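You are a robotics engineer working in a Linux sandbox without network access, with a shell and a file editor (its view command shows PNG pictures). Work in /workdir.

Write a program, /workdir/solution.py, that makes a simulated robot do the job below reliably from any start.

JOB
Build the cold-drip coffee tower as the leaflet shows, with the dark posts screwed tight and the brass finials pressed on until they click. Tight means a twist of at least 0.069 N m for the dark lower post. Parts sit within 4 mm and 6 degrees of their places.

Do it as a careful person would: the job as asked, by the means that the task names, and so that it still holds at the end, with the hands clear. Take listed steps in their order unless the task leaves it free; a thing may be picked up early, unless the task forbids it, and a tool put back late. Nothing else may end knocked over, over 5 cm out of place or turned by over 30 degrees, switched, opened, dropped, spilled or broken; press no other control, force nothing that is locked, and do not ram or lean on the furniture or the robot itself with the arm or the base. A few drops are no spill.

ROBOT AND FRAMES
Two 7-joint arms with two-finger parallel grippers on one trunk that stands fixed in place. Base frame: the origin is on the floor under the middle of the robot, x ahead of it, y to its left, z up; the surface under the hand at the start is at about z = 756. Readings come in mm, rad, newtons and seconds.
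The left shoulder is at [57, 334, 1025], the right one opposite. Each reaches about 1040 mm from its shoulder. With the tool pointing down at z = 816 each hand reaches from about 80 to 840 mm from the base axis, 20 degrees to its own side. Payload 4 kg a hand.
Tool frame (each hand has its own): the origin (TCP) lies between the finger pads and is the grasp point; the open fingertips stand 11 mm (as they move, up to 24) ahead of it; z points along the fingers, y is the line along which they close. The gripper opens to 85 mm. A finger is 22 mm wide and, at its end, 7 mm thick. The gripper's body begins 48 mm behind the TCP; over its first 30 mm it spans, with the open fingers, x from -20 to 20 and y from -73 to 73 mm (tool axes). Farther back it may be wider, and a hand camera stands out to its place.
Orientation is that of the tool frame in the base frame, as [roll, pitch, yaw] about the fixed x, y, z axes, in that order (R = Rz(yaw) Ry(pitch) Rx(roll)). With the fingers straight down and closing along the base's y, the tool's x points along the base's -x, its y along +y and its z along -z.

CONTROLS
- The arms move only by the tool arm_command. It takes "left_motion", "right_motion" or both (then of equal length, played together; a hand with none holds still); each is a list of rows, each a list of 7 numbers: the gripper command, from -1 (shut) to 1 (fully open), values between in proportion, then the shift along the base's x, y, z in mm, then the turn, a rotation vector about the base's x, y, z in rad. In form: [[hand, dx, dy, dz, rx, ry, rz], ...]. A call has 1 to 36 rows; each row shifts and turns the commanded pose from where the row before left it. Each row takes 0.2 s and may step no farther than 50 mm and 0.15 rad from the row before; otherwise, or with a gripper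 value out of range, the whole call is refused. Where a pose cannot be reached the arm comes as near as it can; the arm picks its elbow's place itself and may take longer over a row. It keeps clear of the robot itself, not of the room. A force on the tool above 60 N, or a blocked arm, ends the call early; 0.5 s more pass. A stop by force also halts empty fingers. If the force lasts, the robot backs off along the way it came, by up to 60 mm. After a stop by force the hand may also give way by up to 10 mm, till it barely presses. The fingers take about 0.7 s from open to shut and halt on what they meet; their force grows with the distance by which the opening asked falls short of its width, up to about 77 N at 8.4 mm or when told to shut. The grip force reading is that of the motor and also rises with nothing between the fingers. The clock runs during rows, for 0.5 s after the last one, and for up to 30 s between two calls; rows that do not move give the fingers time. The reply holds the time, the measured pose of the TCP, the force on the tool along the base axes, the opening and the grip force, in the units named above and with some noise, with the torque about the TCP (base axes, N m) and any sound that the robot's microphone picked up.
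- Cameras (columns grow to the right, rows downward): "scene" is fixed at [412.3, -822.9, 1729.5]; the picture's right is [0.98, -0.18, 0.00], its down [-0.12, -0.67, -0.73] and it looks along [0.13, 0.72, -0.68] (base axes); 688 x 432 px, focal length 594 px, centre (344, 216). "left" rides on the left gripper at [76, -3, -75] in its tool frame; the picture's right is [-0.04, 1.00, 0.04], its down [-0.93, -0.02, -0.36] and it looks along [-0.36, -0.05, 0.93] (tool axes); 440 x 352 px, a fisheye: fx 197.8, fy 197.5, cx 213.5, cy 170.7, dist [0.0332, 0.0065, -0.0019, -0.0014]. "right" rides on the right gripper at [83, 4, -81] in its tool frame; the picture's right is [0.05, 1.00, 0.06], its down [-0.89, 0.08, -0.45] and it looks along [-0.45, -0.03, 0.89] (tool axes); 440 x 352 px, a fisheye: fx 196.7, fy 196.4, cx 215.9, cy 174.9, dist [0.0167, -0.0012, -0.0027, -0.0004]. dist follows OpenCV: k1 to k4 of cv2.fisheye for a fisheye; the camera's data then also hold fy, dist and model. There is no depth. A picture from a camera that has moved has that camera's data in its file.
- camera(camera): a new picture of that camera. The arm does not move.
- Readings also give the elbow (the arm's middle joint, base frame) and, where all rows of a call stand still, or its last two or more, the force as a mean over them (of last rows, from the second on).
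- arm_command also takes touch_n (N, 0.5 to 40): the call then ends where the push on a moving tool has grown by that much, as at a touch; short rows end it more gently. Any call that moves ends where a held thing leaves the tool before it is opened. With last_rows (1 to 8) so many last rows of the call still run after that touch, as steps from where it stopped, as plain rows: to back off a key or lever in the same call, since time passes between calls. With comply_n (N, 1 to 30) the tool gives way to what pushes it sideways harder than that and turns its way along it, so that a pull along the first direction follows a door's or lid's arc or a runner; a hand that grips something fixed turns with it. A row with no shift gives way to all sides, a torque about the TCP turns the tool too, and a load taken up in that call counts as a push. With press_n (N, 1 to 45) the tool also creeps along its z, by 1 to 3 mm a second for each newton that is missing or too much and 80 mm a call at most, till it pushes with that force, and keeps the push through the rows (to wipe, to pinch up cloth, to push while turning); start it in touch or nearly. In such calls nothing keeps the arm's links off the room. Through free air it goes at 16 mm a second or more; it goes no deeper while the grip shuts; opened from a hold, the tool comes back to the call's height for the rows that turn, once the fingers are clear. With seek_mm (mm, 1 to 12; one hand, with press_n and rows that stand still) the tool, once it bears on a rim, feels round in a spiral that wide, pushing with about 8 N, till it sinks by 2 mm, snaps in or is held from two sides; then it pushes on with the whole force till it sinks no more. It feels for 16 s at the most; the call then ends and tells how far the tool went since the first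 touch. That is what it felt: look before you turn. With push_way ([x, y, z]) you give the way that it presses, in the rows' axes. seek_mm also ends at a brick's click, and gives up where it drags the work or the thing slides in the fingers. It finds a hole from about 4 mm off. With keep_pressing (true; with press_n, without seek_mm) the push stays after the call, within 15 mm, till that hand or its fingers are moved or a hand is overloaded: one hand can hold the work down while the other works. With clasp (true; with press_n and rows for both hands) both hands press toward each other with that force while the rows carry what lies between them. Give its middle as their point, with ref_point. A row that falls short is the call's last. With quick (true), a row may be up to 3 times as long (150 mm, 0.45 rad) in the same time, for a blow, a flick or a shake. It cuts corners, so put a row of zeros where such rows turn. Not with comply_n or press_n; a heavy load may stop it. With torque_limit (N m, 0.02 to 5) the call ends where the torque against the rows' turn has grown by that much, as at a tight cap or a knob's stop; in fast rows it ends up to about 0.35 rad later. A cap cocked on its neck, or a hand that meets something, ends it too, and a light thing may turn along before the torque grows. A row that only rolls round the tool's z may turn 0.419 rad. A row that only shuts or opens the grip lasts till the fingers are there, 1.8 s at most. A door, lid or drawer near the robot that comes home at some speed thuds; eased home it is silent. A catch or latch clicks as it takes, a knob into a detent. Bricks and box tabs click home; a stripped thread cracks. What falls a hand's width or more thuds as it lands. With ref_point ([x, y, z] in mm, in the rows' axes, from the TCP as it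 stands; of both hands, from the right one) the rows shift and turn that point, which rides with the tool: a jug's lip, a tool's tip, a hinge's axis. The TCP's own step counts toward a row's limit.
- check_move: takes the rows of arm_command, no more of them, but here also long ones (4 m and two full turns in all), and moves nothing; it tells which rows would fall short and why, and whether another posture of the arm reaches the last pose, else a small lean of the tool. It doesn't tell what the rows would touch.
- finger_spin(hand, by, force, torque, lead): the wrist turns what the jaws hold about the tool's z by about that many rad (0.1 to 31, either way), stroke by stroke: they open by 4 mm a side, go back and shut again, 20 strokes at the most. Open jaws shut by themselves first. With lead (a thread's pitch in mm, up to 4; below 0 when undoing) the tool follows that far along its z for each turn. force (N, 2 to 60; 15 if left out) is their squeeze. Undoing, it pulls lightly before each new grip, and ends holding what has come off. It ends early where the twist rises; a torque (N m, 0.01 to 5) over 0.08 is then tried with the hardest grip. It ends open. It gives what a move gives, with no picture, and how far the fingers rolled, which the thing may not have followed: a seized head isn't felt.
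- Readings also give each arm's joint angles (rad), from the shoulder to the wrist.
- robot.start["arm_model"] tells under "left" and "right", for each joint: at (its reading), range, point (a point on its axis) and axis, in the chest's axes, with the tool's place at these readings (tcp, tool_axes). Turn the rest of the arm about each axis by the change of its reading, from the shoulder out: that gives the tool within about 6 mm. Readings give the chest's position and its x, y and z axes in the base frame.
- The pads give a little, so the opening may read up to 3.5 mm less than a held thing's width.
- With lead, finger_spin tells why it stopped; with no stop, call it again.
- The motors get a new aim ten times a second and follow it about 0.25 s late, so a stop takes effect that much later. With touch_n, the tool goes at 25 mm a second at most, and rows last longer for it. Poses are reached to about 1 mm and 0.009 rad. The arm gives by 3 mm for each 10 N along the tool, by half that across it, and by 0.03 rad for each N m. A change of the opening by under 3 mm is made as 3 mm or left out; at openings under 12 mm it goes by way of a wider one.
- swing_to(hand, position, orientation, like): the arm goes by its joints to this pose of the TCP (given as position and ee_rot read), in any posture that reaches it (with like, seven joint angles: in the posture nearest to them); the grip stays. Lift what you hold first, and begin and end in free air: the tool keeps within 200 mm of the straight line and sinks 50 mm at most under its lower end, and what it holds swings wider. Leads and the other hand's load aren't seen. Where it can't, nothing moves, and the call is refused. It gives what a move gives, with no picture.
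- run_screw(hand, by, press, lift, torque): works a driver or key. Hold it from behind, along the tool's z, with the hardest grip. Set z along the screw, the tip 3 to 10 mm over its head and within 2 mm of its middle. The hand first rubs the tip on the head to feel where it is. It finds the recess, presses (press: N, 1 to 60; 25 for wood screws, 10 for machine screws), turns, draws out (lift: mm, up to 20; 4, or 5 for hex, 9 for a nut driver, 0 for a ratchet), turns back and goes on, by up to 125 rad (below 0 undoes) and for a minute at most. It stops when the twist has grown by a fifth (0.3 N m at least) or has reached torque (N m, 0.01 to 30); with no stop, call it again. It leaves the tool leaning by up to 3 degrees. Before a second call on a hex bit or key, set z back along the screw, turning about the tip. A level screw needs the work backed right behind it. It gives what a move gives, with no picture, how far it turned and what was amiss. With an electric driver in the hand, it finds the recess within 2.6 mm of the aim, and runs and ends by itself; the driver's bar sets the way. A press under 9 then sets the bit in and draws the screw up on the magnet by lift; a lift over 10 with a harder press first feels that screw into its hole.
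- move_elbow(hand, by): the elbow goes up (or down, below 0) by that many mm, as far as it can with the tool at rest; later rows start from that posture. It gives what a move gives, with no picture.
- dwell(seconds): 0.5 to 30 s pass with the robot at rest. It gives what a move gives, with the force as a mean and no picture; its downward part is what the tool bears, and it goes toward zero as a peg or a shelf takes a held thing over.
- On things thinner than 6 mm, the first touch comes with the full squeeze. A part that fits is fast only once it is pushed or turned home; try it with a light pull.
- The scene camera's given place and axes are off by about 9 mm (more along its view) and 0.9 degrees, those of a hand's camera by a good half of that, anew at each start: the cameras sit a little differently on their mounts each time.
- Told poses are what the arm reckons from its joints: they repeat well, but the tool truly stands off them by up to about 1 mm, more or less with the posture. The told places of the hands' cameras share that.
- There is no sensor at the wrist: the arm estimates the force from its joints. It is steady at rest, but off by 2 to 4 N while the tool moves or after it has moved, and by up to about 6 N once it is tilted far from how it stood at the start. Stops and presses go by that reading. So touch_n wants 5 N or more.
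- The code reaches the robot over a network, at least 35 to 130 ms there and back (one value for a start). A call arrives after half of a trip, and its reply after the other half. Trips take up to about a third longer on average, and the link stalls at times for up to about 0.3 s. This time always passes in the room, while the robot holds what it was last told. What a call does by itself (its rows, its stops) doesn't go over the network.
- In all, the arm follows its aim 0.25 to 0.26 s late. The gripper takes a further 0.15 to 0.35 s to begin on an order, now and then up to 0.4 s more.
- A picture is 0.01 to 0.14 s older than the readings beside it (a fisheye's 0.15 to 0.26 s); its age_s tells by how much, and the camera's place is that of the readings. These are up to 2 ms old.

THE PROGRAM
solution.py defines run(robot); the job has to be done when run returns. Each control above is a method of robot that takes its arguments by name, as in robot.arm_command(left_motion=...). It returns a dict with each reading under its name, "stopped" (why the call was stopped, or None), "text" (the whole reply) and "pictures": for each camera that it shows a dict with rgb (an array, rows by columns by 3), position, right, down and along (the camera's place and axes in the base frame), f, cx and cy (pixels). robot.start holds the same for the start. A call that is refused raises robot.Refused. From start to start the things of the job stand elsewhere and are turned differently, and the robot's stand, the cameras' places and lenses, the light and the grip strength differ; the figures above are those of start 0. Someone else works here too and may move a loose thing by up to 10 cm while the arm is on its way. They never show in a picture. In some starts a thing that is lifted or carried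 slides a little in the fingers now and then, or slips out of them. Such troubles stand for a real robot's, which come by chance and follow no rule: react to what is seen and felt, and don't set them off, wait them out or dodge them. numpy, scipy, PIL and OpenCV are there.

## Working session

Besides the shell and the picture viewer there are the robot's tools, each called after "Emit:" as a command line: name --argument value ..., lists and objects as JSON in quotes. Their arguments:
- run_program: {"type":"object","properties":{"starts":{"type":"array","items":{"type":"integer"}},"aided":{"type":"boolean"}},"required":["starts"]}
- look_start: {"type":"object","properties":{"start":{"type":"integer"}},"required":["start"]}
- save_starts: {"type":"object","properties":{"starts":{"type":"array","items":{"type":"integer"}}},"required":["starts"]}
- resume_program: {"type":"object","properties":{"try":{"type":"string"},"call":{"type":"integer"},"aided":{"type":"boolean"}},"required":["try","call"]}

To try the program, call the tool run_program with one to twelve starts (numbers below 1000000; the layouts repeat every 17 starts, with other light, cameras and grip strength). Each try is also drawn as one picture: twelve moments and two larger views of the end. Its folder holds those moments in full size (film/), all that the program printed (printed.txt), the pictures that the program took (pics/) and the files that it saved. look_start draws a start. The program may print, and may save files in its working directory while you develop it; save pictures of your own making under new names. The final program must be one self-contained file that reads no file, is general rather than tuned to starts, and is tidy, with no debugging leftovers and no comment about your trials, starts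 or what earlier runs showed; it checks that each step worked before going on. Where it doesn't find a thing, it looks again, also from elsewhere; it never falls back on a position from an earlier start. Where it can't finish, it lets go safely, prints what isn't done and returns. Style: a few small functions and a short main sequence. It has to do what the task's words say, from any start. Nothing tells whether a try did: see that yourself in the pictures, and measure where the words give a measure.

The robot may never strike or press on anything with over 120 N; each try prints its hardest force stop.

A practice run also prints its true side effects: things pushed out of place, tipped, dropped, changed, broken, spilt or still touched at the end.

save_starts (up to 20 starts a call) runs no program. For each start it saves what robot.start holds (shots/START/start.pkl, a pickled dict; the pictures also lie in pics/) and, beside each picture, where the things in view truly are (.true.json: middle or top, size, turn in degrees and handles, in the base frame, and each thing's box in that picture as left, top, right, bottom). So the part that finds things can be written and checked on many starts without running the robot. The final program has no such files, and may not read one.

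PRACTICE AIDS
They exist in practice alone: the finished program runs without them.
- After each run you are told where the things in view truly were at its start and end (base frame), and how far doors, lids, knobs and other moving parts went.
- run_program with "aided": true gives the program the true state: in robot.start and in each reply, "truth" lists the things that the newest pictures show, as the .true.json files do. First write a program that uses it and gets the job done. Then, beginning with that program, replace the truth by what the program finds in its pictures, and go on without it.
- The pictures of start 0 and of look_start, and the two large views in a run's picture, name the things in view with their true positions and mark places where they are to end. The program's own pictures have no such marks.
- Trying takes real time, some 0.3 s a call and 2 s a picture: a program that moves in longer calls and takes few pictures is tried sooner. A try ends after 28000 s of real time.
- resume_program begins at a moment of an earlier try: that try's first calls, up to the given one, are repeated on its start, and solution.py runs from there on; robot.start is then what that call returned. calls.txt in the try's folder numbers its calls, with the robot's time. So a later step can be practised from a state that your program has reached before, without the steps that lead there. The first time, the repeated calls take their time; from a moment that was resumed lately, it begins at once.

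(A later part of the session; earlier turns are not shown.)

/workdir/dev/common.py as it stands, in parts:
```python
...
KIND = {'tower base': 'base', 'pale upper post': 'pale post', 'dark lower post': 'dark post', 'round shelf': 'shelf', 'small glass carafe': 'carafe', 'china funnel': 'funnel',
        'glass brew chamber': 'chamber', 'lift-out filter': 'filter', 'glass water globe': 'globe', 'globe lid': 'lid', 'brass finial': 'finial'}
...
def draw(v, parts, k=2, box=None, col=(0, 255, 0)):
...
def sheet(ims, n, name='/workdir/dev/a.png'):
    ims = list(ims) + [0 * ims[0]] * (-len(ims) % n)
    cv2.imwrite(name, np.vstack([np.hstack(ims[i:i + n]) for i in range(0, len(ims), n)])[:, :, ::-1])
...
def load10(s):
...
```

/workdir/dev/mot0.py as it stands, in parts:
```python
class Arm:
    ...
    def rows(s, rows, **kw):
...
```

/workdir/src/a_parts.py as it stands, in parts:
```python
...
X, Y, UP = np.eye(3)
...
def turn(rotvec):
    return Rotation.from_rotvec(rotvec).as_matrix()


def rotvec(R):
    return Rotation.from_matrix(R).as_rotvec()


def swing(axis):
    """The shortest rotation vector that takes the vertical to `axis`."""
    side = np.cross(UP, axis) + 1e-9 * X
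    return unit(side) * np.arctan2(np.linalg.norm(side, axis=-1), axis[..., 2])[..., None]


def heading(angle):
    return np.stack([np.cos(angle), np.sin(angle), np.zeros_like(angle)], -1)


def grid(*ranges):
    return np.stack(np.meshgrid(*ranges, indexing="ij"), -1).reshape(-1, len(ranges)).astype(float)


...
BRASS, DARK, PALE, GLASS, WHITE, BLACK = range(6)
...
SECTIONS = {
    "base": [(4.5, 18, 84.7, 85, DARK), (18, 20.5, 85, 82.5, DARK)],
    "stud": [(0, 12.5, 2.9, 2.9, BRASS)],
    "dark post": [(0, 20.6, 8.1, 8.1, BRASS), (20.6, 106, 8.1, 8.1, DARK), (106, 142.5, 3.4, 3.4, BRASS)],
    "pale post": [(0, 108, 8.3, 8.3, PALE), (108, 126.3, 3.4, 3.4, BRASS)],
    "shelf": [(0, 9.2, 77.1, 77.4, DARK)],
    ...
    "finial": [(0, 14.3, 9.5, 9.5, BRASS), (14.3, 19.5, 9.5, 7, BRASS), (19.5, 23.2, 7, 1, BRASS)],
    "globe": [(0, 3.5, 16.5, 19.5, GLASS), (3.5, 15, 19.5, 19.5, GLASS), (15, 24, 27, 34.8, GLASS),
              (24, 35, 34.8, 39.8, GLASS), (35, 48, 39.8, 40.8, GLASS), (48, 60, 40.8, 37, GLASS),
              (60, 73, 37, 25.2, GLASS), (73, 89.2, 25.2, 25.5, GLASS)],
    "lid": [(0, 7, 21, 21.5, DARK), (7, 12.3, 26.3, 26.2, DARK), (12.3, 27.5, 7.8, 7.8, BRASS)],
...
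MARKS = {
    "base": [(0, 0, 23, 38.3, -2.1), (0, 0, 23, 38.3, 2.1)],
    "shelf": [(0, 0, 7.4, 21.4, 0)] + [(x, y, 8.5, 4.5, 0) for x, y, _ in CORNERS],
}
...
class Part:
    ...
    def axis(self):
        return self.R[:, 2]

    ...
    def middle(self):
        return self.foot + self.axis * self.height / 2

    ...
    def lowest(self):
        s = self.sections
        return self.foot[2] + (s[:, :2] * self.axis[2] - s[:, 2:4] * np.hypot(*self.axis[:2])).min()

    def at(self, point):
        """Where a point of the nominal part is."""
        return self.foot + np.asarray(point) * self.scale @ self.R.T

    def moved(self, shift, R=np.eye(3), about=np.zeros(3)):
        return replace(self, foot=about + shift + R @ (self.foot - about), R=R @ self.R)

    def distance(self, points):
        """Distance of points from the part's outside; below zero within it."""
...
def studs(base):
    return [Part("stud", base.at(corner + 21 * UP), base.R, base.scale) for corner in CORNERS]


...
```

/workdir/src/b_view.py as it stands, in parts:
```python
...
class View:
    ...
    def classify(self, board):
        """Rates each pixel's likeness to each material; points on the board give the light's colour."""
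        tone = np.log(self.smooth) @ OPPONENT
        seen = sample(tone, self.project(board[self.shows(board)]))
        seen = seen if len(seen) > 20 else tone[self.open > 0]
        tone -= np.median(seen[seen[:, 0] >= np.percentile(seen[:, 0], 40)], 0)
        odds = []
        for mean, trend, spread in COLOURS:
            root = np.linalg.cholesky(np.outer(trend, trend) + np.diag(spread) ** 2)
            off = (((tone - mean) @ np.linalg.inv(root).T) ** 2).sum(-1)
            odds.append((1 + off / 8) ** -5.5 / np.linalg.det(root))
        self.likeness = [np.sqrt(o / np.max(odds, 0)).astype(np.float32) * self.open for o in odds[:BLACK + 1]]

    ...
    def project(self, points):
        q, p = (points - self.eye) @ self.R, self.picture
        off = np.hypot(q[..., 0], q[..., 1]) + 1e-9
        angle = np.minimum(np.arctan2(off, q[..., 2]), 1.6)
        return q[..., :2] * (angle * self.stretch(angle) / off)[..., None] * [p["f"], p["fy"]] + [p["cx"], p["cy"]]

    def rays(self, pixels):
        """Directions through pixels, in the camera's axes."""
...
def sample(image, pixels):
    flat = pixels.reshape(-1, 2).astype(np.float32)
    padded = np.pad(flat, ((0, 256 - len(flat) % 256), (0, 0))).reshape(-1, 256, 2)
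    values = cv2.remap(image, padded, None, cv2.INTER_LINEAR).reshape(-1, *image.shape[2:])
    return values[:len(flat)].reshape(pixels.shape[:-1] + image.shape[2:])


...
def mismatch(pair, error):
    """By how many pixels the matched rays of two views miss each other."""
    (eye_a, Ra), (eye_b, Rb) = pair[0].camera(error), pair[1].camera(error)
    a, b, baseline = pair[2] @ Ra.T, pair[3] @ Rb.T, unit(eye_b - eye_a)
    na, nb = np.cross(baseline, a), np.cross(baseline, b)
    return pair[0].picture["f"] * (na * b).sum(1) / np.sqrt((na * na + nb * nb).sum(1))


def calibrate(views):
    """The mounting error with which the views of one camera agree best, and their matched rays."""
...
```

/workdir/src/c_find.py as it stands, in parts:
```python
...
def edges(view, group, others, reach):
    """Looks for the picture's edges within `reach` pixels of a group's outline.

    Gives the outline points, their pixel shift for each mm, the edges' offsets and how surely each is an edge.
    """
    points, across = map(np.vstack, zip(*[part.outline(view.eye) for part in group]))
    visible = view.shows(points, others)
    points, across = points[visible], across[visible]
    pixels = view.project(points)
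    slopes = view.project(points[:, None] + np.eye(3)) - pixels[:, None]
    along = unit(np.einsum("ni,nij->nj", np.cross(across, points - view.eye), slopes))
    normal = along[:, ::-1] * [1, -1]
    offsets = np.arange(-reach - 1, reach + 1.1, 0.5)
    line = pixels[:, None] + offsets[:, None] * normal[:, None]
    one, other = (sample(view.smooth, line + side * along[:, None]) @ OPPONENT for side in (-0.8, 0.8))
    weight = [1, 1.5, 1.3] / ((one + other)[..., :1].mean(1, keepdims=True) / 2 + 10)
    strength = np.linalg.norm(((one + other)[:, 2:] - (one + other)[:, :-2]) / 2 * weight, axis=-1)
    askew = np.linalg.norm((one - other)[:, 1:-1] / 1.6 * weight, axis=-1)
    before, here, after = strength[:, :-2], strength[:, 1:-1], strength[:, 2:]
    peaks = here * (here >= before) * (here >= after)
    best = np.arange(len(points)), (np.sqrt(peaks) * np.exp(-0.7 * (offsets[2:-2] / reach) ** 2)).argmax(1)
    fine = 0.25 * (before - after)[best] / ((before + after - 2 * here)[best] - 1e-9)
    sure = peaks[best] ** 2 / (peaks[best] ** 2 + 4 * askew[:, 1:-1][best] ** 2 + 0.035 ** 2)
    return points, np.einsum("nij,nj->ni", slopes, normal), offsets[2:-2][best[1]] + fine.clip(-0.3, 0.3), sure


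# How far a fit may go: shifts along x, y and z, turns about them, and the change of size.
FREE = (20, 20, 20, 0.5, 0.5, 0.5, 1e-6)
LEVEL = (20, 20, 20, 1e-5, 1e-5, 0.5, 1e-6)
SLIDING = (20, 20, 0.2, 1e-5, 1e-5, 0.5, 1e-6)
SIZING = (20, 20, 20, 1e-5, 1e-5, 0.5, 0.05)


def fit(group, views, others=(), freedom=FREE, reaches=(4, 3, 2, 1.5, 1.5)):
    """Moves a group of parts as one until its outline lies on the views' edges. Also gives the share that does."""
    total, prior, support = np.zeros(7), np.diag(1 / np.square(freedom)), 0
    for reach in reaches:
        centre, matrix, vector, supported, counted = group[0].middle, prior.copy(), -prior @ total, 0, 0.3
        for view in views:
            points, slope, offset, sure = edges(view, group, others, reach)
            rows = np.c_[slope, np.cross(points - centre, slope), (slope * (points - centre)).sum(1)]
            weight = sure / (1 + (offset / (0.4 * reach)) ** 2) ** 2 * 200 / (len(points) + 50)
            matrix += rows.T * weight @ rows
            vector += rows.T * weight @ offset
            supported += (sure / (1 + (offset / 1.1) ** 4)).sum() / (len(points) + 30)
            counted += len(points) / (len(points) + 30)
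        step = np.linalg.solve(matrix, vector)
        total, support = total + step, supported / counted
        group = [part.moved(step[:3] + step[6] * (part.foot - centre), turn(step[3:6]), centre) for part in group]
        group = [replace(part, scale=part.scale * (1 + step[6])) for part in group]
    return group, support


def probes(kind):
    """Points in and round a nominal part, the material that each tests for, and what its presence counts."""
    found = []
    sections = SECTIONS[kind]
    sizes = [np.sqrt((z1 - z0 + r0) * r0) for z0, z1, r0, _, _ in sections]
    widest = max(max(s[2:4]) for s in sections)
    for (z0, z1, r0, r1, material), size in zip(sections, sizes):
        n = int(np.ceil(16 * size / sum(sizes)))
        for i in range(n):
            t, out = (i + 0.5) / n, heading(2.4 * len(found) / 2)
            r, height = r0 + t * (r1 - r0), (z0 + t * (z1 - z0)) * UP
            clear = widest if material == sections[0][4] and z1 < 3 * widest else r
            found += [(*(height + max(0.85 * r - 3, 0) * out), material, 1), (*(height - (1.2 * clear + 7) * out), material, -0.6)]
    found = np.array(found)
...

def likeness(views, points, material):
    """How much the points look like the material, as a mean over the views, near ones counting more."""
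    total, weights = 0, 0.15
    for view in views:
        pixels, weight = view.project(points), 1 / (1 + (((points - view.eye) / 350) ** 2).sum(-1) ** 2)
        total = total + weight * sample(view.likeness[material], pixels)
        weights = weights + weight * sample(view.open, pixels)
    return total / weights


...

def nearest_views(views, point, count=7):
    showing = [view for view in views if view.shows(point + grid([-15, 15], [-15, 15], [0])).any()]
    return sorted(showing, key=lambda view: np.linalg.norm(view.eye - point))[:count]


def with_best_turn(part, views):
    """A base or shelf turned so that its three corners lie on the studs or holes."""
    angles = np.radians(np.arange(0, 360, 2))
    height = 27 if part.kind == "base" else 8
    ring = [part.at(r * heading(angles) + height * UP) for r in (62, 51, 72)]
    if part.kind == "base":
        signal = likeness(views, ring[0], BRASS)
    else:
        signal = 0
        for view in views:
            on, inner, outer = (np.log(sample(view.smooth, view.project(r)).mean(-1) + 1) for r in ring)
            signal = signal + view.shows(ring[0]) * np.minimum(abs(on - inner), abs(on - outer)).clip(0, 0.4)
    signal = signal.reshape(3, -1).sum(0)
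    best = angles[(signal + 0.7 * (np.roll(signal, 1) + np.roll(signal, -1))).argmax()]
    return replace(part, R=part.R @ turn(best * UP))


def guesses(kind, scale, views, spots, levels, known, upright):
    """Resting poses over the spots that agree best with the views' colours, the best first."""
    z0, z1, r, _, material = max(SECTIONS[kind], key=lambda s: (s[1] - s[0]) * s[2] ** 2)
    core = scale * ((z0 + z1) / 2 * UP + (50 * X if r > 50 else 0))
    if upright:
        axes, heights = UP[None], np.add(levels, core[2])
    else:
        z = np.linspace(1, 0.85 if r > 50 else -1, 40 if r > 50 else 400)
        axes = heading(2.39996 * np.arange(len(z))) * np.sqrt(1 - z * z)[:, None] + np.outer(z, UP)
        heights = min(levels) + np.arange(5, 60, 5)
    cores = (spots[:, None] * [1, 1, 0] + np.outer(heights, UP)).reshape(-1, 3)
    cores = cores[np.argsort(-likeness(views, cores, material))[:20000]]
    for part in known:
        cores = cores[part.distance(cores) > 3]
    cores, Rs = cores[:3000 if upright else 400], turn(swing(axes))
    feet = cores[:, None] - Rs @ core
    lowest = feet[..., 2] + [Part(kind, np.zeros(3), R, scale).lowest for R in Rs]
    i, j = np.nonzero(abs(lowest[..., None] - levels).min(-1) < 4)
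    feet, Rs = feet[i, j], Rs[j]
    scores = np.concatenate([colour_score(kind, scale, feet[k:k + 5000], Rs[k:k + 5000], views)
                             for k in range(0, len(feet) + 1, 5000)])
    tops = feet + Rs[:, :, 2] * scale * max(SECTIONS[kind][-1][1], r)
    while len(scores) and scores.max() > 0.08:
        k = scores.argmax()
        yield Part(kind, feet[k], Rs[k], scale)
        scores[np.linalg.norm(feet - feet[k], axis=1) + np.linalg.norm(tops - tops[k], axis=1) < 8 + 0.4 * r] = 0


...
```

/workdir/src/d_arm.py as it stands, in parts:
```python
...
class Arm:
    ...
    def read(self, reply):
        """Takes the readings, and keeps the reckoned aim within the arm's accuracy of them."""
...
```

```bash
cd /workdir; python - <<'EOF'
s=open('src/a_parts.py').read()
s=s.replace('(0, 0, 23, 38.3, -2.1), (0, 0, 23, 38.3, 2.1)','(0, 0, 24.2, 37.3, -2.2), (0, 0, 24.2, 37.3, 2.2)')
s=s.replace('[(4.5, 18, 84.7, 85, DARK), (18, 20.5, 85, 82.5, DARK)]','[(4, 18.5, 84.2, 84.9, DARK), (18.5, 20.5, 84.9, 82.9, DARK)]')
s=s.replace('"stud": [(0, 12.5, 2.9, 2.9, BRASS)]','"stud": [(1, 11.7, 2.8, 2.8, BRASS)]')
s=s.replace('''(15, 24, 27, 34.8, GLASS),
              (24, 35, 34.8, 39.8, GLASS), (35, 48, 39.8, 40.8, GLASS), (48, 60, 40.8, 37, GLASS),
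              (60, 73, 37, 25.2, GLASS), (73, 89.2, 25.2, 25.5, GLASS)]''','''(15, 24, 26.6, 34.3, GLASS),
              (24, 35, 34.3, 40.2, GLASS), (35, 52, 40.2, 40.5, GLASS), (52, 62, 40.5, 35.5, GLASS),
              (62, 73, 35.5, 25, GLASS), (73, 89.2, 25, 25.5, GLASS)]''')
s=s.replace('''        s = self.sections
        return self.foot[2] + (s[:, :2] * self.axis[2] - s[:, 2:4] * np.hypot(*self.axis[:2])).min()
''','''        s = self.sections
        return self.foot[2] + (s[:, :2] * self.axis[2] - s[:, 2:4] * np.hypot(*self.axis[:2])).min()

    @property
    def highest(self):
        s = self.sections
        return self.foot[2] + (s[:, :2] * self.axis[2] + s[:, 2:4] * np.hypot(*self.axis[:2])).max()
''')
open('src/a_parts.py','w').write(s)
s=open('src/b_view.py').read()
s=s.replace('''        self.likeness = [np.sqrt(o / np.max(odds, 0)).astype(np.float32) * self.open for o in odds[:BLACK + 1]]''',
'''        self.likeness = np.dstack(np.sqrt(odds[:BLACK + 1] / np.max(odds, 0)) * self.open).astype(np.float32)''')
open('src/b_view.py','w').write(s)
s=open('src/c_find.py').read()
a=s.index('def likeness(');b=s.index('def nearest_views')
s=s[:a]+'''def likeness(views, points):
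    """How much the points look like each material, as a mean over the views, near ones counting more."""
    total, weights = 0, 0.15
    for view in views:
        pixels, weight = view.project(points), 1 / (1 + (((points - view.eye) / 350) ** 2).sum(-1) ** 2)
        total = total + weight[..., None] * sample(view.likeness, pixels)
        weights = weights + weight * sample(view.open, pixels)
    return (total / weights[..., None]).astype(np.float32)


'''+s[b:]
s=s.replace('likeness(views, ring[0], BRASS)','likeness(views, ring[0])[:, BRASS]')
a=s.index('def guesses(')
s=s[:a]+'''class Space:
    """A box over the table, cut into cells whose colours are known from the views."""
    CELL = 4

    def __init__(self, views, low, high):
        self.views, self.low = views, np.array(low)
        xs, ys, zs = (np.arange(a, b, self.CELL) for a, b in zip(low, high))
        self.cells = np.array([likeness(views, grid(xs, ys, [z])).T.reshape(-1, len(xs), len(ys)) for z in zs])

    def matches(self, part):
        """The shifts over the table at which the part's colours agree best with the cells, and how well."""
        points, materials, counts = probes(part.kind)
        cells = np.round((part.at(points) - [*part.middle[:2], self.low[2]]) / self.CELL).astype(int)
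        agreement = sum(np.float32(count) * np.roll(self.cells[np.clip(k, 0, len(self.cells) - 1), material], (-i, -j), (0, 1))
                        for (i, j, k), material, count in zip(cells, materials, counts))
        i, j = np.nonzero((agreement > 0.1) & (agreement == cv2.dilate(agreement, np.ones((5, 5)))))
        return (self.low + self.CELL * np.c_[i, j, i] - part.middle) * [1, 1, 0], agreement[i, j]

    def guesses(self, kind, scale, levels, axes, known):
        """Likely poses of a part that rests on one of the levels with one of the axes, the best first."""
        found = []
        for level, R in itertools.product(levels, turn(swing(axes))):
            part = Part(kind, np.zeros(3), R, scale)
            part = part.moved((level - part.lowest) * UP)
            shifts, scores = self.matches(part)
            found.append((part.middle + shifts, np.tile(part.axis, (len(scores), 1)), scores))
        middles, axes, scores = map(np.concatenate, zip(*found))
        for other in known:
            scores[other.distance(middles) < 3] = 0
        while scores.any():
            k = scores.argmax()
            yield Part(kind, middles[k] - axes[k] * part.height / 2, turn(swing(axes[k])), scale)
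            apart, askew = (np.linalg.norm(rows - rows[k], axis=1) for rows in (middles, axes))
            scores[apart < 10 + part.radius] *= 0.93
            scores[apart + askew * part.bulk < 7 + 0.3 * part.radius] = 0


def refine(part, views, others, freedom):
    """Fits one part to the views that show it best, and rates the result by its edges and its colours."""
    views = nearest_views(views, part.middle)
    if not views:
        return part, 0
    (part,), support = fit([part], views, others, freedom, (6, 6, 4, 3, 2, 1.5) if part.radius > 20 else (3, 3, 2, 1.5, 1.5))
    if part.kind in MARKS:
        part = with_best_turn(part, views)
        (part, *_), support = fit([part] + (studs(part) if part.kind == "base" else []), views, others, freedom, (2, 2, 1.5))
    points, materials, counts = probes(part.kind)
    colour = likeness(views, part.at(points))[np.arange(len(points)), materials] @ counts
    return part, support * np.clip(colour / 0.3, 0, 1)
'''
open('src/c_find.py','w').write(s)
EOF
cat > dev/t.py <<'EOF'
from common import *
import itertools
z=np.linspace(1,-1,300); ALL=heading(2.39996*np.arange(300))*np.sqrt(1-z*z)[:,None]+np.outer(z,UP)
for s in map(int,sys.argv[1:]):
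    V,T,tr,P=load10(s); t0=time.time()
    for v in V: v.classify(grid(np.arange(450,720,15),np.arange(-300,350,15),[765]))
    sp=Space(V,(250,-400,760),(850,450,800))
    c=[refine(g,V,[],SIZING) for g in itertools.islice(sp.guesses('base',1.02,[770],UP[None],[]),4)]
    b=max(c,key=lambda x:x[1])[0]; known=[b]; z=b.foot[2]; S=b.scale
    print(s,'base',np.round([q for p,q in c],2),b.foot-T[0].foot,round(S,4),round(T[0].scale,4),np.degrees(rotvec(b.R@T[0].R.T))[2].round(1)%120,round(time.time()-t0))
    for v in V: v.classify(b.foot+grid(np.arange(-110,190,15),np.arange(-350,400,15),[0]))
    sp=Space(V,b.foot+(-290,-500,-14),b.foot+(380,500,150)); print(round(time.time()-t0))
    for axes in (UP[None],ALL):
      for kind,n in [('shelf',2),('globe',1),('carafe',1),('chamber',1),('dark post',3),('lid',1),('funnel',1),('pale post',3),('filter',1),('finial',3)]:
        t0=time.time(); n-=sum(p.kind==kind for p in known)
        if not n: continue
        c=[refine(g,V,known,FREE) for g in itertools.islice(sp.guesses(kind,S,[z+11.3*S,z] if kind=='shelf' else [z,z-11.3*S],axes,known),3*n+2 if len(axes)==1 else 30)]
        o=np.argsort([-q for p,q in c]); out=[]; k=0
        for i in o:
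            p,q=c[i]
            if min(o.distance(p.middle) for o in known)<0: continue
            e=min([t['centre']-p.middle for t in tr if KIND[t['name']]==kind]+[np.full(3,999)],key=np.linalg.norm)
            out.append(f'#{i} {q:.2f} '+(f'{np.hypot(*e[:2]):.1f},{e[2]:.1f}' if np.linalg.norm(e)<15 else '-')+f' t{np.degrees(np.arccos(p.axis[2])):.0f}')
            if k<n and q>.5: known.append(p)
            k+=1
            if k>n: break
        print('  ',kind,' | '.join(out),f'{time.time()-t0:.0f}s')
EOF
cd dev; (python t.py 5 8 > /tmp/o1 2>&1 & python t.py 16 12 > /tmp/o2 2>&1; wait; cat /tmp/o1 /tmp/o2)
```

```text
5 base [0.28 0.74 0.19 0.09] [-1.33 -0.78  0.75] 1.043 1.0471 0.3 2
7
   shelf #0 0.73 2.1,-1.4 t1 | #1 0.26 10.4,-0.1 t7 | #7 0.15 - t2 1s
   globe #1 0.67 1.7,-0.7 t0 | #0 0.29 - t4 1s
   carafe #0 0.69 1.0,-2.1 t1 | #2 0.19 - t7 0s
   chamber #0 0.63 0.9,-0.2 t0 | #1 0.19 - t4 0s
   dark post #0 0.69 - t1 | #2 0.64 0.2,-1.2 t1 | #1 0.64 0.4,-0.9 t0 | #6 0.11 - t1 1s
   lid #0 0.73 3.1,-1.0 t2 | #1 0.37 - t2 0s
   funnel #0 0.70 2.5,-1.8 t24 | #3 0.19 - t7 0s
   pale post #0 0.55 0.8,-1.0 t0 | #2 0.54 1.3,-0.7 t0 | #1 0.50 1.0,-0.6 t0 | #10 0.17 - t1 1s
   filter #0 0.70 1.4,-0.9 t0 | #3 0.17 - t2 0s
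   finial #0 0.71 - t0 | #2 0.62 2.4,-1.0 t4 | #4 0.46 0.8,-3.1 t10 | #6 0.27 - t19 1s
   shelf #20 0.77 1.4,-1.7 t179 | #8 0.41 - t171 5s
   finial #9 0.36 1.0,1.3 t150 | #25 0.32 0.4,-2.6 t127 3s
8 base [0.17 0.22 0.25 0.11] [-5.63  1.66 -4.48] 1.0305 0.9882 7.2 2
6
   shelf #1 0.40 3.8,5.7 t4 | #0 0.37 5.0,1.7 t4 | #3 0.13 - t3 1s
   globe #1 0.51 1.9,2.3 t6 | #0 0.20 - t7 0s
   carafe #0 0.47 2.1,3.3 t2 | #1 0.20 - t6 0s
   chamber #1 0.25 11.7,-8.5 t1 | #0 0.19 - t2 0s
   dark post #1 0.52 - t1 | #0 0.48 1.4,-2.6 t0 | #2 0.45 2.0,-0.6 t0 | #5 0.40 1.7,13.9 t1 1s
   lid #0 0.56 1.7,1.4 t4 | #4 0.15 - t4 0s
   funnel #0 0.56 1.3,-1.1 t6 | #1 0.32 - t18 0s
   pale post #0 0.45 1.7,0.5 t1 | #2 0.45 1.5,2.9 t1 | #1 0.41 1.8,4.3 t1 | #5 0.39 1.7,12.2 t1 1s
   filter #0 0.48 1.4,-0.2 t1 | #1 0.31 8.7,8.5 t0 0s
   finial #0 0.63 1.5,1.6 t4 | #1 0.54 2.0,0.7 t7 | #5 0.28 - t13 | #4 0.26 - t6 0s
   shelf #0 0.51 3.4,3.4 t174 | #2 0.48 - t176 | #1 0.47 3.3,4.7 t177 4s
   carafe #0 0.47 2.1,3.2 t2 | #29 0.41 2.8,7.8 t2 4s
   chamber #3 0.50 2.7,1.5 t44 | #10 0.44 2.3,-1.2 t40 4s
   dark post #0 0.48 1.4,-2.6 t0 | #1 0.47 2.0,-0.6 t0 | #6 0.42 1.7,14.3 t0 3s
   pale post #0 0.45 1.7,0.5 t1 | #2 0.45 1.5,2.9 t1 | #1 0.41 1.8,4.3 t1 | #9 0.39 1.7,12.2 t1 3s
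   filter #0 0.48 1.6,-0.2 t1 | #14 0.26 - t90 3s
   finial #5 0.42 - t57 | #28 0.38 - t95 3s
16 base [0.19 0.18 0.28 0.1 ] [ 2.35  7.23 -2.38] 1.0337 1.0059 111.8 2
7
   shelf #1 0.47 3.3,3.9 t2 | #0 0.26 9.0,3.2 t6 | #2 0.13 - t1 1s
   globe #1 0.63 1.7,1.8 t3 | #3 0.20 - t3 0s
   carafe #0 0.59 0.6,2.1 t1 | #1 0.23 - t6 0s
   chamber #0 0.54 0.5,0.0 t0 | #1 0.21 - t4 0s
   dark post #0 0.67 0.2,-1.4 t1 | #1 0.64 0.9,-2.5 t0 | #3 0.53 - t0 | #7 0.21 - t1 1s
   lid #0 0.70 0.1,0.4 t3 | #2 0.15 - t5 0s
   funnel #0 0.45 1.1,-4.3 t23 | #1 0.20 - t2 0s
   pale post #1 0.56 0.5,-0.1 t0 | #0 0.54 1.1,3.2 t1 | #2 0.48 1.3,1.1 t1 | #5 0.33 2.3,12.0 t2 1s
   filter #0 0.73 0.7,-0.2 t0 | #3 0.15 - t2 0s
   finial #0 0.57 - t2 | #1 0.57 0.7,1.7 t9 | #4 0.54 1.0,0.1 t18 | #10 0.19 - t6 1s
   shelf #2 0.63 2.1,3.4 t178 | #1 0.56 0.5,4.4 t177 | #24 0.46 - t175 5s
   funnel #0 0.46 1.2,-3.6 t22 | #18 0.44 1.2,-5.7 t159 4s
   pale post #0 0.50 1.1,1.0 t1 | #10 0.26 10.9,4.1 t161 4s
12 base [0.41 0.21 0.19 0.13] [-2.95  0.26 -2.05] 1.0371 1.0588 118.6 2
6
   shelf #0 0.62 1.2,-1.9 t2 | #1 0.33 6.2,0.1 t5 | #5 0.13 - t3 1s
   globe #1 0.62 0.9,-0.2 t2 | #0 0.26 - t5 0s
   carafe #0 0.65 0.4,-1.8 t1 | #1 0.26 - t5 0s
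   chamber #0 0.60 0.5,0.1 t0 | #1 0.26 - t11 0s
   dark post #1 0.69 - t0 | #2 0.61 0.0,1.8 t0 | #0 0.57 0.5,2.5 t0 | #6 0.20 - t0 1s
   lid #0 0.73 0.3,0.8 t0 | #1 0.42 - t10 0s
   funnel #0 0.65 0.4,-4.4 t15 | #2 0.24 - t12 0s
   pale post #1 0.61 0.6,2.3 t0 | #0 0.58 0.1,2.2 t0 | #2 0.54 0.4,2.3 t0 | #6 0.14 - t1 1s
   filter #1 0.75 0.8,0.1 t0 | #4 0.09 - t1 0s
   finial #1 0.75 0.3,1.3 t2 | #0 0.71 0.7,1.9 t1 | #3 0.62 - t10 | #7 0.19 - t12 1s
   shelf #13 0.63 1.4,-1.3 t179 | #8 0.40 - t172 5s
```

```bash
cd /workdir/dev; python - <<'EOF'
from common import *
for s in (5,8,12,16):
    V,T,tr,P=load10(s)
    for side in ('left','right'):
        vs=[v for v in V if v.side==side]; e,pairs=calibrate(vs); p0=dict(vs[0].picture)
        def res(x):
            for v in vs: v.picture.update(f=p0['f']*(1+x[6]),fy=p0['fy']*(1+x[6]),cx=p0['cx']+x[7],cy=p0['cy']+x[8])
            return np.concatenate([mismatch(p,x[:6]) for p in pairs])
        r0=res(np.r_[e,0,0,0]); o=least_squares(res,np.r_[e,0,0,0],loss='cauchy',f_scale=.4,x_scale=[1,1,1,.003,.003,.003,.003,1,1]); r1=res(o.x)
        print(s,side,len(r0),(abs(r0)<.5).sum(),(abs(r1)<.5).sum(),np.median(abs(r0[abs(r0)<2])).round(3),np.median(abs(r1[abs(r1)<2])).round(3),o.x[:3]-e[:3],o.x[6:]*[100,1,1])
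V,T,tr,P=load10(8)
b=[t for t in T if t.kind=='pale post'][1]
sheet([draw(v,T,3,(b.middle,240),(255,0,0)) for v in nearest_views(V,b.middle,6)],3)
EOF
```

```text
5 left 3638 2354 3638 0.225 0.0 [ 0.51  0.57 -0.21] [-100.    0.    0.]
5 right 4170 2431 4170 0.285 0.0 [-0.52  0.14 -0.03] [-100.    0.    0.]
8 left 2686 1607 2686 0.249 0.0 [ 0.79 -0.12 -0.01] [-100.    0.    0.]
8 right 2711 1431 2711 0.371 0.0 [-0.07 -0.25  0.25] [-100.    0.    0.]
12 left 2530 1293 2530 0.276 0.0 [-0.89 -0.84 -0.08] [-100.    0.    0.]
12 right 2346 1397 2346 0.236 0.0 [ 0.04 -0.9  -0.07] [-100.    0.    0.]
16 left 3384 2109 3384 0.238 0.0 [ 0.11 -0.79 -0.13] [-100.    0.    0.]
16 right 3170 2021 3170 0.216 0.0 [-1.69 -0.58 -0.19] [-100.    0.    0.]
```

View /workdir/dev/a.png

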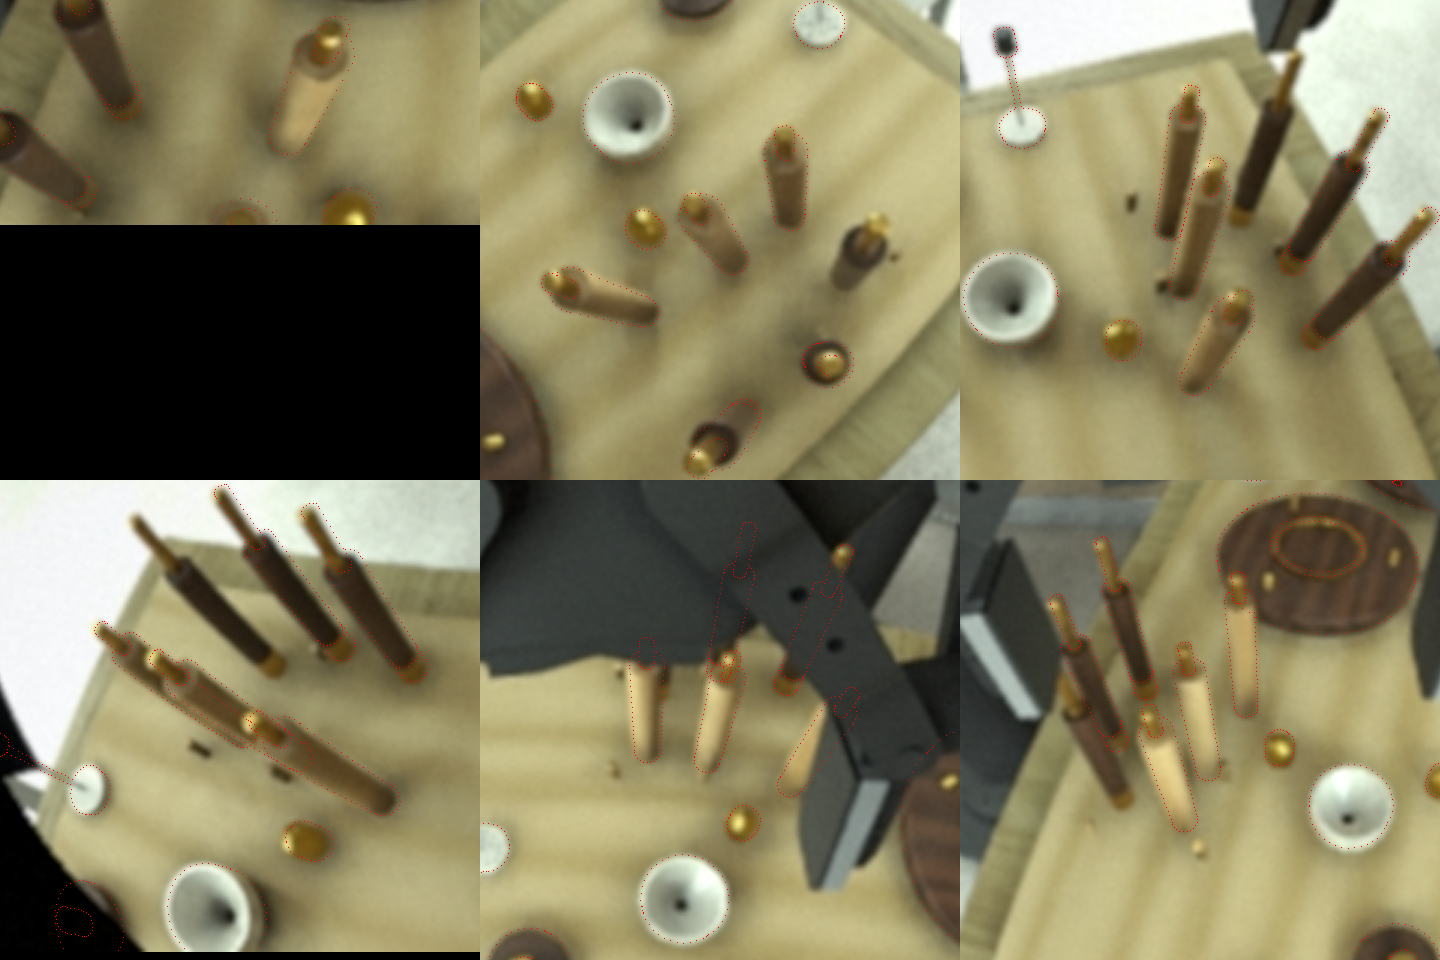

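```bash
cd /workdir/dev; python - <<'EOF'
from common import *
for s in (5,8,12,16,10):
    V,T,tr,P=load10(s)
    for side in ('left','right'):
        vs=[v for v in V if v.side==side]; e,pairs=calibrate(vs); p0=dict(vs[0].picture)
        def res(x):
            for v in vs: v.picture.update(f=p0['f']*(1+x[6]),fy=p0['fy']*(1+x[6]),cx=p0['cx']+x[7],cy=p0['cy']+x[8])
            return np.concatenate([mismatch(p,x[:6]) for p in pairs])/(1+x[6])
        r0=res(np.r_[e,0,0,0]); o=least_squares(res,np.r_[e,0,0,0],loss='cauchy',f_scale=.4,x_scale=[1,1,1,.003,.003,.003,.003,1,1]); r1=res(o.x)
        res(np.r_[e,0,0,0]); per=[np.median(np.concatenate([(lambda r:r[r<2])(abs(mismatch(p,e))) for p in pairs if v in p[:2]])) for v in vs]
        print(s,side,len(r0),(abs(r0)<.5).sum(),(abs(r1)<.5).sum(),np.median(abs(r0[abs(r0)<2])).round(3),np.median(abs(r1[abs(r1)<2])).round(3),o.x[:3]-e[:3],o.x[6:]*[100,1,1],np.round(per,2))
EOF
```

```text
5 left 3638 2354 2354 0.225 0.225 [-0.  0. -0.] [-1.76  0.    0.  ] [0.21 0.35 0.21 0.19 0.23 0.23 0.26 0.32 0.21 0.21]
5 right 4170 2431 2431 0.285 0.285 [ 0.  0. -0.] [4.09 0.   0.  ] [0.26 0.34 0.26 0.27 0.36 0.28 0.3  0.4  0.26 0.29]
8 left 2686 1607 1607 0.249 0.249 [-0. -0.  0.] [1.38 0.   0.  ] [0.23 0.38 0.22 0.23 0.45 0.19 0.24 0.24 0.29]
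8 right 2711 1431 1431 0.371 0.371 [ 0. -0.  0.] [-4.83  0.    0.  ] [0.34 0.39 0.33 0.37 0.5  0.42 0.33 0.44 0.37 0.34]
12 left 2530 1293 1293 0.276 0.276 [ 0. -0.  0.] [-2.38  0.    0.  ] [0.27 0.56 0.23 0.34 0.19 0.26 0.21 0.42 0.25 0.26]
12 right 2346 1397 1397 0.236 0.236 [0. 0. 0.] [1.92 0.   0.  ] [0.28 0.23 0.23 0.22 0.25 0.21 0.24 0.31 0.22 0.24]
16 left 3384 2109 2109 0.238 0.238 [ 0.  0. -0.] [1.99 0.   0.  ] [0.24 0.35 0.22 0.23 0.34 0.22 0.22 0.32 0.22 0.25]
16 right 3170 2021 2021 0.216 0.216 [0. 0. 0.] [-2.41  0.    0.  ] [0.29 0.43 0.17 0.2  0.17 0.22 0.19 0.39 0.22 0.27]
10 left 3442 1792 1792 0.33 0.33 [ 0.  0. -0.] [3.66 0.   0.  ] [0.3  0.47 0.27 0.34 0.44 0.31 0.33 0.47 0.28 0.31]
10 right 2487 1347 1347 0.268 0.268 [-0.  0.  0.] [5.99 0.   0.  ] [0.22 0.48 0.24 0.24 0.23 0.28 0.27 0.39 0.23 0.31]
```

```bash
cd /workdir/dev; python - <<'EOF'
from common import *
for s in (5,8,12,16,10):
    V,T,tr,P=load10(s)
    for side in ('left','right'):
        vs=[v for v in V if v.side==side]; e,pairs=calibrate(vs); p0=dict(vs[0].picture); v0=vs[0]
        px=[(p[0],p[1],v0.project(v0.eye+p[2]@v0.R.T),v0.project(v0.eye+p[3]@v0.R.T)) for p in pairs]
        def res(x):
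            for v in vs: v.picture.update(f=p0['f']*(1+x[6]),fy=p0['fy']*(1+x[6]),cx=p0['cx']+x[7],cy=p0['cy']+x[8],dist=list(np.add(p0['dist'],[x[9],0,0,0])))
            return np.concatenate([mismatch((a,b,v0.rays(c),v0.rays(d)),x[:6]) for a,b,c,d in px])
        r0=res(np.r_[e,0,0,0,0]); o=least_squares(res,np.r_[e,0,0,0,0],loss='cauchy',f_scale=.4,x_scale=[1,1,1,.003,.003,.003,.003,1,1,.01]); r1=res(o.x)
        print(s,side,len(r0),(abs(r0)<.5).sum(),(abs(r1)<.5).sum(),np.median(abs(r0[abs(r0)<2])).round(3),np.median(abs(r1[abs(r1)<2])).round(3),o.x[:3]-e[:3],o.x[6:]*[100,1,1,100])
EOF
```

```text
5 left 3638 2354 2362 0.225 0.222 [ 0.46 -0.23  0.79] [-0.18  1.16 -0.27 -0.03]
5 right 4170 2431 2423 0.285 0.277 [-0.29 -0.3  -0.12] [-0.04 -0.89 -0.34  0.07]
8 left 2686 1607 1628 0.249 0.239 [-0.51  0.24 -1.37] [ 0.31 -1.28  0.04  0.04]
8 right 2711 1431 1477 0.371 0.349 [-0.86 -0.23 -1.8 ] [ 0.65 -1.88 -0.06 -0.35]
12 left 2530 1293 1306 0.276 0.269 [-0.44  0.62 -0.15] [-0.02 -0.98  0.61  0.06]
12 right 2346 1397 1399 0.236 0.229 [-0.18 -0.03 -0.49] [ 0.04 -0.7  -0.22  0.05]
16 left 3384 2109 2112 0.238 0.235 [-0.29  0.32 -0.56] [ 0.12 -0.97  0.43  0.05]
16 right 3170 2021 2022 0.216 0.202 [-0.92  0.63 -0.51] [ 0.06 -1.66  0.69  0.08]
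10 left 3442 1792 1793 0.33 0.316 [-0.16  0.08 -0.5 ] [-0.   -0.87  0.04  0.19]
10 right 2487 1347 1362 0.268 0.263 [ 0.18  0.21 -0.81] [-0.01  0.2  -0.08  0.24]
```

```bash
cd /workdir; python - <<'EOF'
s=open('src/c_find.py').read()
a=s.index('# How far a fit may go'); b=s.index('def likeness')
s=s[:a]+'''# How far a fit may go: shifts along x, y and z, turns about them, and the change of size.
FREE = (20, 20, 20, 0.5, 0.5, 0.5, 1e-6)
LEVEL = (20, 20, 20, 1e-5, 1e-5, 0.5, 1e-6)
SLIDING = (20, 20, 0.05, 1e-5, 1e-5, 0.5, 1e-6)
SIZING = (20, 20, 20, 1e-5, 1e-5, 0.5, 0.05)


def fit(group, views, others, freedom, reach=3):
    """Moves a group of parts as one until its outline lies on the views' edges. Also gives the share that does."""
    total, prior = np.zeros(7), np.diag(1 / np.square(freedom))
    while True:
        centre, matrix, vector, supported, counted = group[0].middle, prior.copy(), -prior @ total, 0, 0.3
        for view in views:
            points, slope, offset, sure = edges(view, group, others, max(reach, 1.5))
            rows = np.c_[slope, np.cross(points - centre, slope), (slope * (points - centre)).sum(1)]
            weight = sure / (1 + (offset / (0.6 * max(reach, 1.5))) ** 2) ** 2 * 200 / (len(points) + 50)
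            matrix += rows.T * weight @ rows
            vector += rows.T * weight @ offset
            supported += (sure / (1 + (offset / 1.1) ** 4)).sum() / (len(points) + 30)
            counted += len(points) / (len(points) + 30)
        step = np.linalg.solve(matrix, vector) * 1.3
        total += step
        group = [part.moved(step[:3] + step[6] * (part.foot - centre), turn(step[3:6]), centre) for part in group]
        group = [replace(part, scale=part.scale * (1 + step[6])) for part in group]
        reach *= 0.9 if np.linalg.norm(step[:3]) > 0.7 else 0.75
        if reach < 1:
            return group, supported / counted


@functools.cache
def probes(kind):
    """Points in and round a nominal part, the material that each tests for, and what its presence counts."""
    found = []
    sections = SECTIONS[kind]
    sizes = [np.sqrt((z1 - z0 + r0) * r0) for z0, z1, r0, _, _ in sections]
    for (z0, z1, r0, r1, material), size in zip(sections, sizes):
        n = int(np.ceil(16 * size / sum(sizes)))
        beside = 1.1 * max(s[2] for s in sections if s[4] == material) + 7
        for t in np.arange(0.5, n) / n:
            out, height, r = heading(1.2 * len(found)), (z0 + t * (z1 - z0)) * UP, r0 + t * (r1 - r0)
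            found += [(*(height + max(r - 5, 0) * out), material, 1), (*(height - beside * out), material, -0.6)]
    found = np.array(found)
    return found[:, :3], found[:, 3].astype(int), found[:, 4] * 2 / len(found)


'''+s[b:]
s=s.replace('offsets = np.arange(-reach - 1, reach + 1.1, 0.5)','offsets = np.arange(-round(2 * reach) - 2, round(2 * reach) + 3) / 2')
s=s.replace('(6, 6, 4, 3, 2, 1.5) if part.radius > 20 else (3, 3, 2, 1.5, 1.5))','3 + part.radius / 15)').replace('freedom, (2, 2, 1.5))','freedom, 2.5)')
open('src/c_find.py','w').write(s)
s=open('src/a_parts.py').read()
s=s.replace('import itertools','import functools\nimport itertools')
open('src/a_parts.py','w').write(s)
EOF
cd dev; sed -i 's/refine(g,V,known,FREE)/refine(g,V,known,SLIDING if len(axes)==1 else FREE)/; s/q>.5:/q>.42:/' t.py; (python t.py 5 8 > /tmp/o1 2>&1 & python t.py 16 12 > /tmp/o2 2>&1; wait; cat /tmp/o1 /tmp/o2)
```

```text
/workdir/dev/t.py:23: RuntimeWarning: invalid value encountered in arccos
  out.append(f'#{i} {q:.2f} '+(f'{np.hypot(*e[:2]):.1f},{e[2]:.1f}' if np.linalg.norm(e)<15 else '-')+f' t{np.degrees(np.arccos(p.axis[2])):.0f}')
5 base [0.74 0.29 0.31 0.06] [-1.3  -0.77  0.72] 1.0431 1.0471 0.20000000000000284 2
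7
   shelf #0 0.73 2.1,-1.3 t0 | #1 0.70 1.6,-1.3 t0 | #2 0.10 - tnan 1s
   globe #0 0.67 1.6,-0.3 t0 | #1 0.24 - t0 1s
   carafe #0 0.66 1.2,-1.0 t0 | #1 0.18 - t0 0s
   chamber #0 0.63 0.8,-0.4 t0 | #1 0.19 - t0 0s
   dark post #0 0.67 - t0 | #1 0.62 0.4,-0.1 t0 | #2 0.61 0.2,-0.1 t0 | #6 0.10 - t0 1s
   lid #0 0.72 3.1,-1.1 t0 | #4 0.34 - t0 1s
   funnel #0 0.41 1.5,-7.6 t0 | #1 0.18 - t0 0s
   pale post #0 0.54 0.7,-0.6 t0 | #2 0.54 1.1,-0.6 t0 | #1 0.51 0.9,-0.6 t0 | #10 0.11 - t0 1s
   filter #0 0.70 1.5,-0.4 t0 | #2 0.15 - t0 0s
   finial #0 0.70 - t0 | #2 0.61 2.3,-0.8 t0 | #4 0.46 0.5,-1.0 t0 | #6 0.31 - t0 1s
   funnel #3 0.70 2.5,-1.7 t24 | #15 0.21 - t40 5s
8 base [0.67 0.22 0.17 0.11] [ 1.2  -1.37 -0.25] 0.9834 0.9882 0.5 2
6
   shelf #0 0.71 1.2,-0.4 t0 | #1 0.69 1.5,-0.4 t0 | #4 0.12 - t0 1s
   globe #1 0.73 0.9,0.4 t0 | #2 0.20 - t0 1s
   carafe #0 0.67 1.0,0.3 t0 | #1 0.23 - t0 0s
   chamber #0 0.24 - t0 | #1 0.21 2.2,1.0 t0 1s
   dark post #1 0.59 - t0 | #0 0.56 1.6,0.2 t0 | #2 0.55 1.4,0.2 tnan | #9 0.18 - t0 1s
   lid #0 0.62 1.2,0.7 t0 | #1 0.46 - t0 0s
   funnel #0 0.63 2.1,0.0 t0 | #1 0.26 - tnan 0s
   pale post #0 0.52 1.2,1.1 t0 | #1 0.51 0.9,1.1 t0 | #2 0.48 1.1,1.1 t0 | #9 0.17 - t0 1s
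   filter #0 0.56 1.8,0.4 t0 | #1 0.25 5.0,11.5 t0 0s
   finial #0 0.67 1.3,-0.2 t0 | #1 0.62 2.1,-0.2 t0 | #4 0.33 - t0 | #5 0.23 - tnan 1s
   chamber #0 0.61 1.5,0.0 t46 | #16 0.21 - t136 5s
   finial #11 0.48 - t110 | #7 0.29 - t20 4s
/workdir/dev/t.py:23: RuntimeWarning: invalid value encountered in arccos
  out.append(f'#{i} {q:.2f} '+(f'{np.hypot(*e[:2]):.1f},{e[2]:.1f}' if np.linalg.norm(e)<15 else '-')+f' t{np.degrees(np.arccos(p.axis[2])):.0f}')
16 base [0.75 0.2  0.33 0.1 ] [-0.67  0.48  1.01] 0.9999 1.0059 0.09999999999999432 2
7
   shelf #0 0.69 0.9,-0.8 t0 | #1 0.67 0.9,-0.9 t0 | #4 0.12 - t0 1s
   globe #1 0.77 0.4,-0.6 t0 | #0 0.19 - t0 1s
   carafe #0 0.69 0.4,-0.6 t0 | #1 0.21 - t0 0s
   chamber #0 0.62 1.1,-1.0 t0 | #1 0.18 - t0 1s
   dark post #0 0.72 0.2,-0.3 t0 | #1 0.66 0.8,-0.3 t0 | #4 0.53 - t0 | #7 0.22 - t0 1s
   lid #0 0.71 0.6,-0.7 t0 | #2 0.49 - t0 0s
   funnel #0 0.49 0.2,-1.4 t0 | #1 0.19 - t0 0s
   pale post #0 0.58 0.7,-0.2 t0 | #1 0.58 0.7,-0.2 t0 | #2 0.55 0.4,-0.2 t0 | #10 0.09 - t0 1s
   filter #0 0.77 0.7,-0.7 t0 | #1 0.30 3.3,10.6 t0 0s
   finial #0 0.62 - t0 | #1 0.58 1.3,-0.6 t0 | #4 0.46 1.5,-3.3 t0 | #5 0.27 - tnan 1s
12 base [0.33 0.72 0.18 0.08] [-0.14 -0.46  0.23] 1.0558 1.0588 0.1 3
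7
   shelf #0 0.70 0.3,-0.0 t0 | #1 0.65 0.5,0.0 t0 | #5 0.13 - t0 1s
   globe #0 0.65 0.7,0.7 t0 | #1 0.22 - t0 1s
   carafe #0 0.68 0.5,-0.0 t0 | #2 0.21 - tnan 0s
   chamber #0 0.60 0.4,0.5 t0 | #4 0.21 - t0 1s
   dark post #1 0.74 - t0 | #0 0.65 0.4,0.5 t0 | #5 0.64 0.1,0.6 t0 | #6 0.19 - t0 1s
   lid #0 0.74 0.3,0.3 t0 | #1 0.41 - tnan 0s
   funnel #0 0.72 0.5,-0.3 t0 | #1 0.20 - tnan 0s
   pale post #1 0.67 0.3,1.1 tnan | #0 0.65 0.6,1.1 t0 | #2 0.57 0.4,1.1 t0 | #9 0.13 - t0 1s
   filter #0 0.74 0.9,0.5 t0 | #1 0.41 4.9,-11.4 t0 0s
   finial #2 0.73 0.6,0.5 t0 | #3 0.70 - t0 | #4 0.70 0.1,0.5 t0 | #9 0.17 - t0 1s
```

```bash
cd /workdir/dev; python - <<'EOF'
from common import *
z=np.linspace(1,-1,300); ALL=heading(2.39996*np.arange(300))*np.sqrt(1-z*z)[:,None]+np.outer(z,UP)
ims=[]
for s in (8,5,16):
    V,T,tr,P=load10(s); b=T[0]; z=b.foot[2]; S=b.scale
    for v in V: v.classify(b.foot+grid(np.arange(-110,190,15),np.arange(-350,400,15),[0]))
    sp=Space(V,b.foot+(-290,-500,-14),b.foot+(380,0,50))
    known=T if s!=5 else [t for t in T if t.kind!='finial' or t.foot[0]>500]
    c=[refine(g,V,known,FREE) for g in itertools.islice(sp.guesses('finial',S,[z,z-11.3*S],ALL,known),30)]
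    p,q=max(c,key=lambda x:x[1]); print(p.middle,p.axis,q,z)
    c=[refine(Part('finial',p.middle-a*p.height/2,turn(swing(a)),S),V,known,FREE) for a in ALL[::12]]
    c.sort(key=lambda x:-x[1]); print([(round(q,2),p.axis.round(1).tolist()) for p,q in c[:8]])
    p=c[0][0]
    ims+=[draw(v,[p],7,(p.middle,100),(255,0,0)) for v in nearest_views(V,p.middle,7)]
sheet(ims,7)
EOF
```

```text
[ 794.36 -426.53  771.44] [ 0.87 -0.34 -0.36] 0.4729202064608641 773.0
[(np.float64(0.47), [0.9, -0.3, -0.4]), (np.float64(0.47), [-0.8, 0.4, 0.4]), (np.float64(0.47), [-0.8, 0.4, 0.4]), (np.float64(0.46), [0.9, -0.4, -0.3]), (np.float64(0.46), [-0.8, 0.4, 0.4]), (np.float64(0.44), [0.9, -0.3, 0.2]), (np.float64(0.42), [0.2, 0.6, 0.8]), (np.float64(0.41), [-0.5, 0.7, 0.6])]
[ 531.88 -202.22  765.1 ] [-0.01  0.   -1.  ] 0.716539457139513 761.0
[(np.float64(0.72), [-0.0, 0.0, -1.0]), (np.float64(0.71), [0.0, 0.0, 1.0]), (np.float64(0.7), [0.0, 0.0, 1.0]), (np.float64(0.7), [0.0, 0.0, 1.0]), (np.float64(0.68), [-0.0, 0.0, -1.0]), (np.float64(0.58), [0.1, -0.2, -1.0]), (np.float64(0.55), [-0.1, 0.3, -1.0]), (np.float64(0.49), [0.0, -0.5, -0.9])]
[ 495.02 -379.1   770.68] [ 0.01 -0.01 -1.  ] 0.6485085045235914 767.0
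[(np.float64(0.65), [0.0, 0.0, 1.0]), (np.float64(0.65), [0.0, 0.0, 1.0]), (np.float64(0.65), [0.0, 0.0, -1.0]), (np.float64(0.64), [0.0, -0.0, -1.0]), (np.float64(0.64), [-0.0, 0.0, 1.0]), (np.float64(0.64), [0.0, 0.0, 1.0]), (np.float64(0.64), [0.0, 0.0, -1.0]), (np.float64(0.64), [-0.0, 0.0, 1.0])]
```

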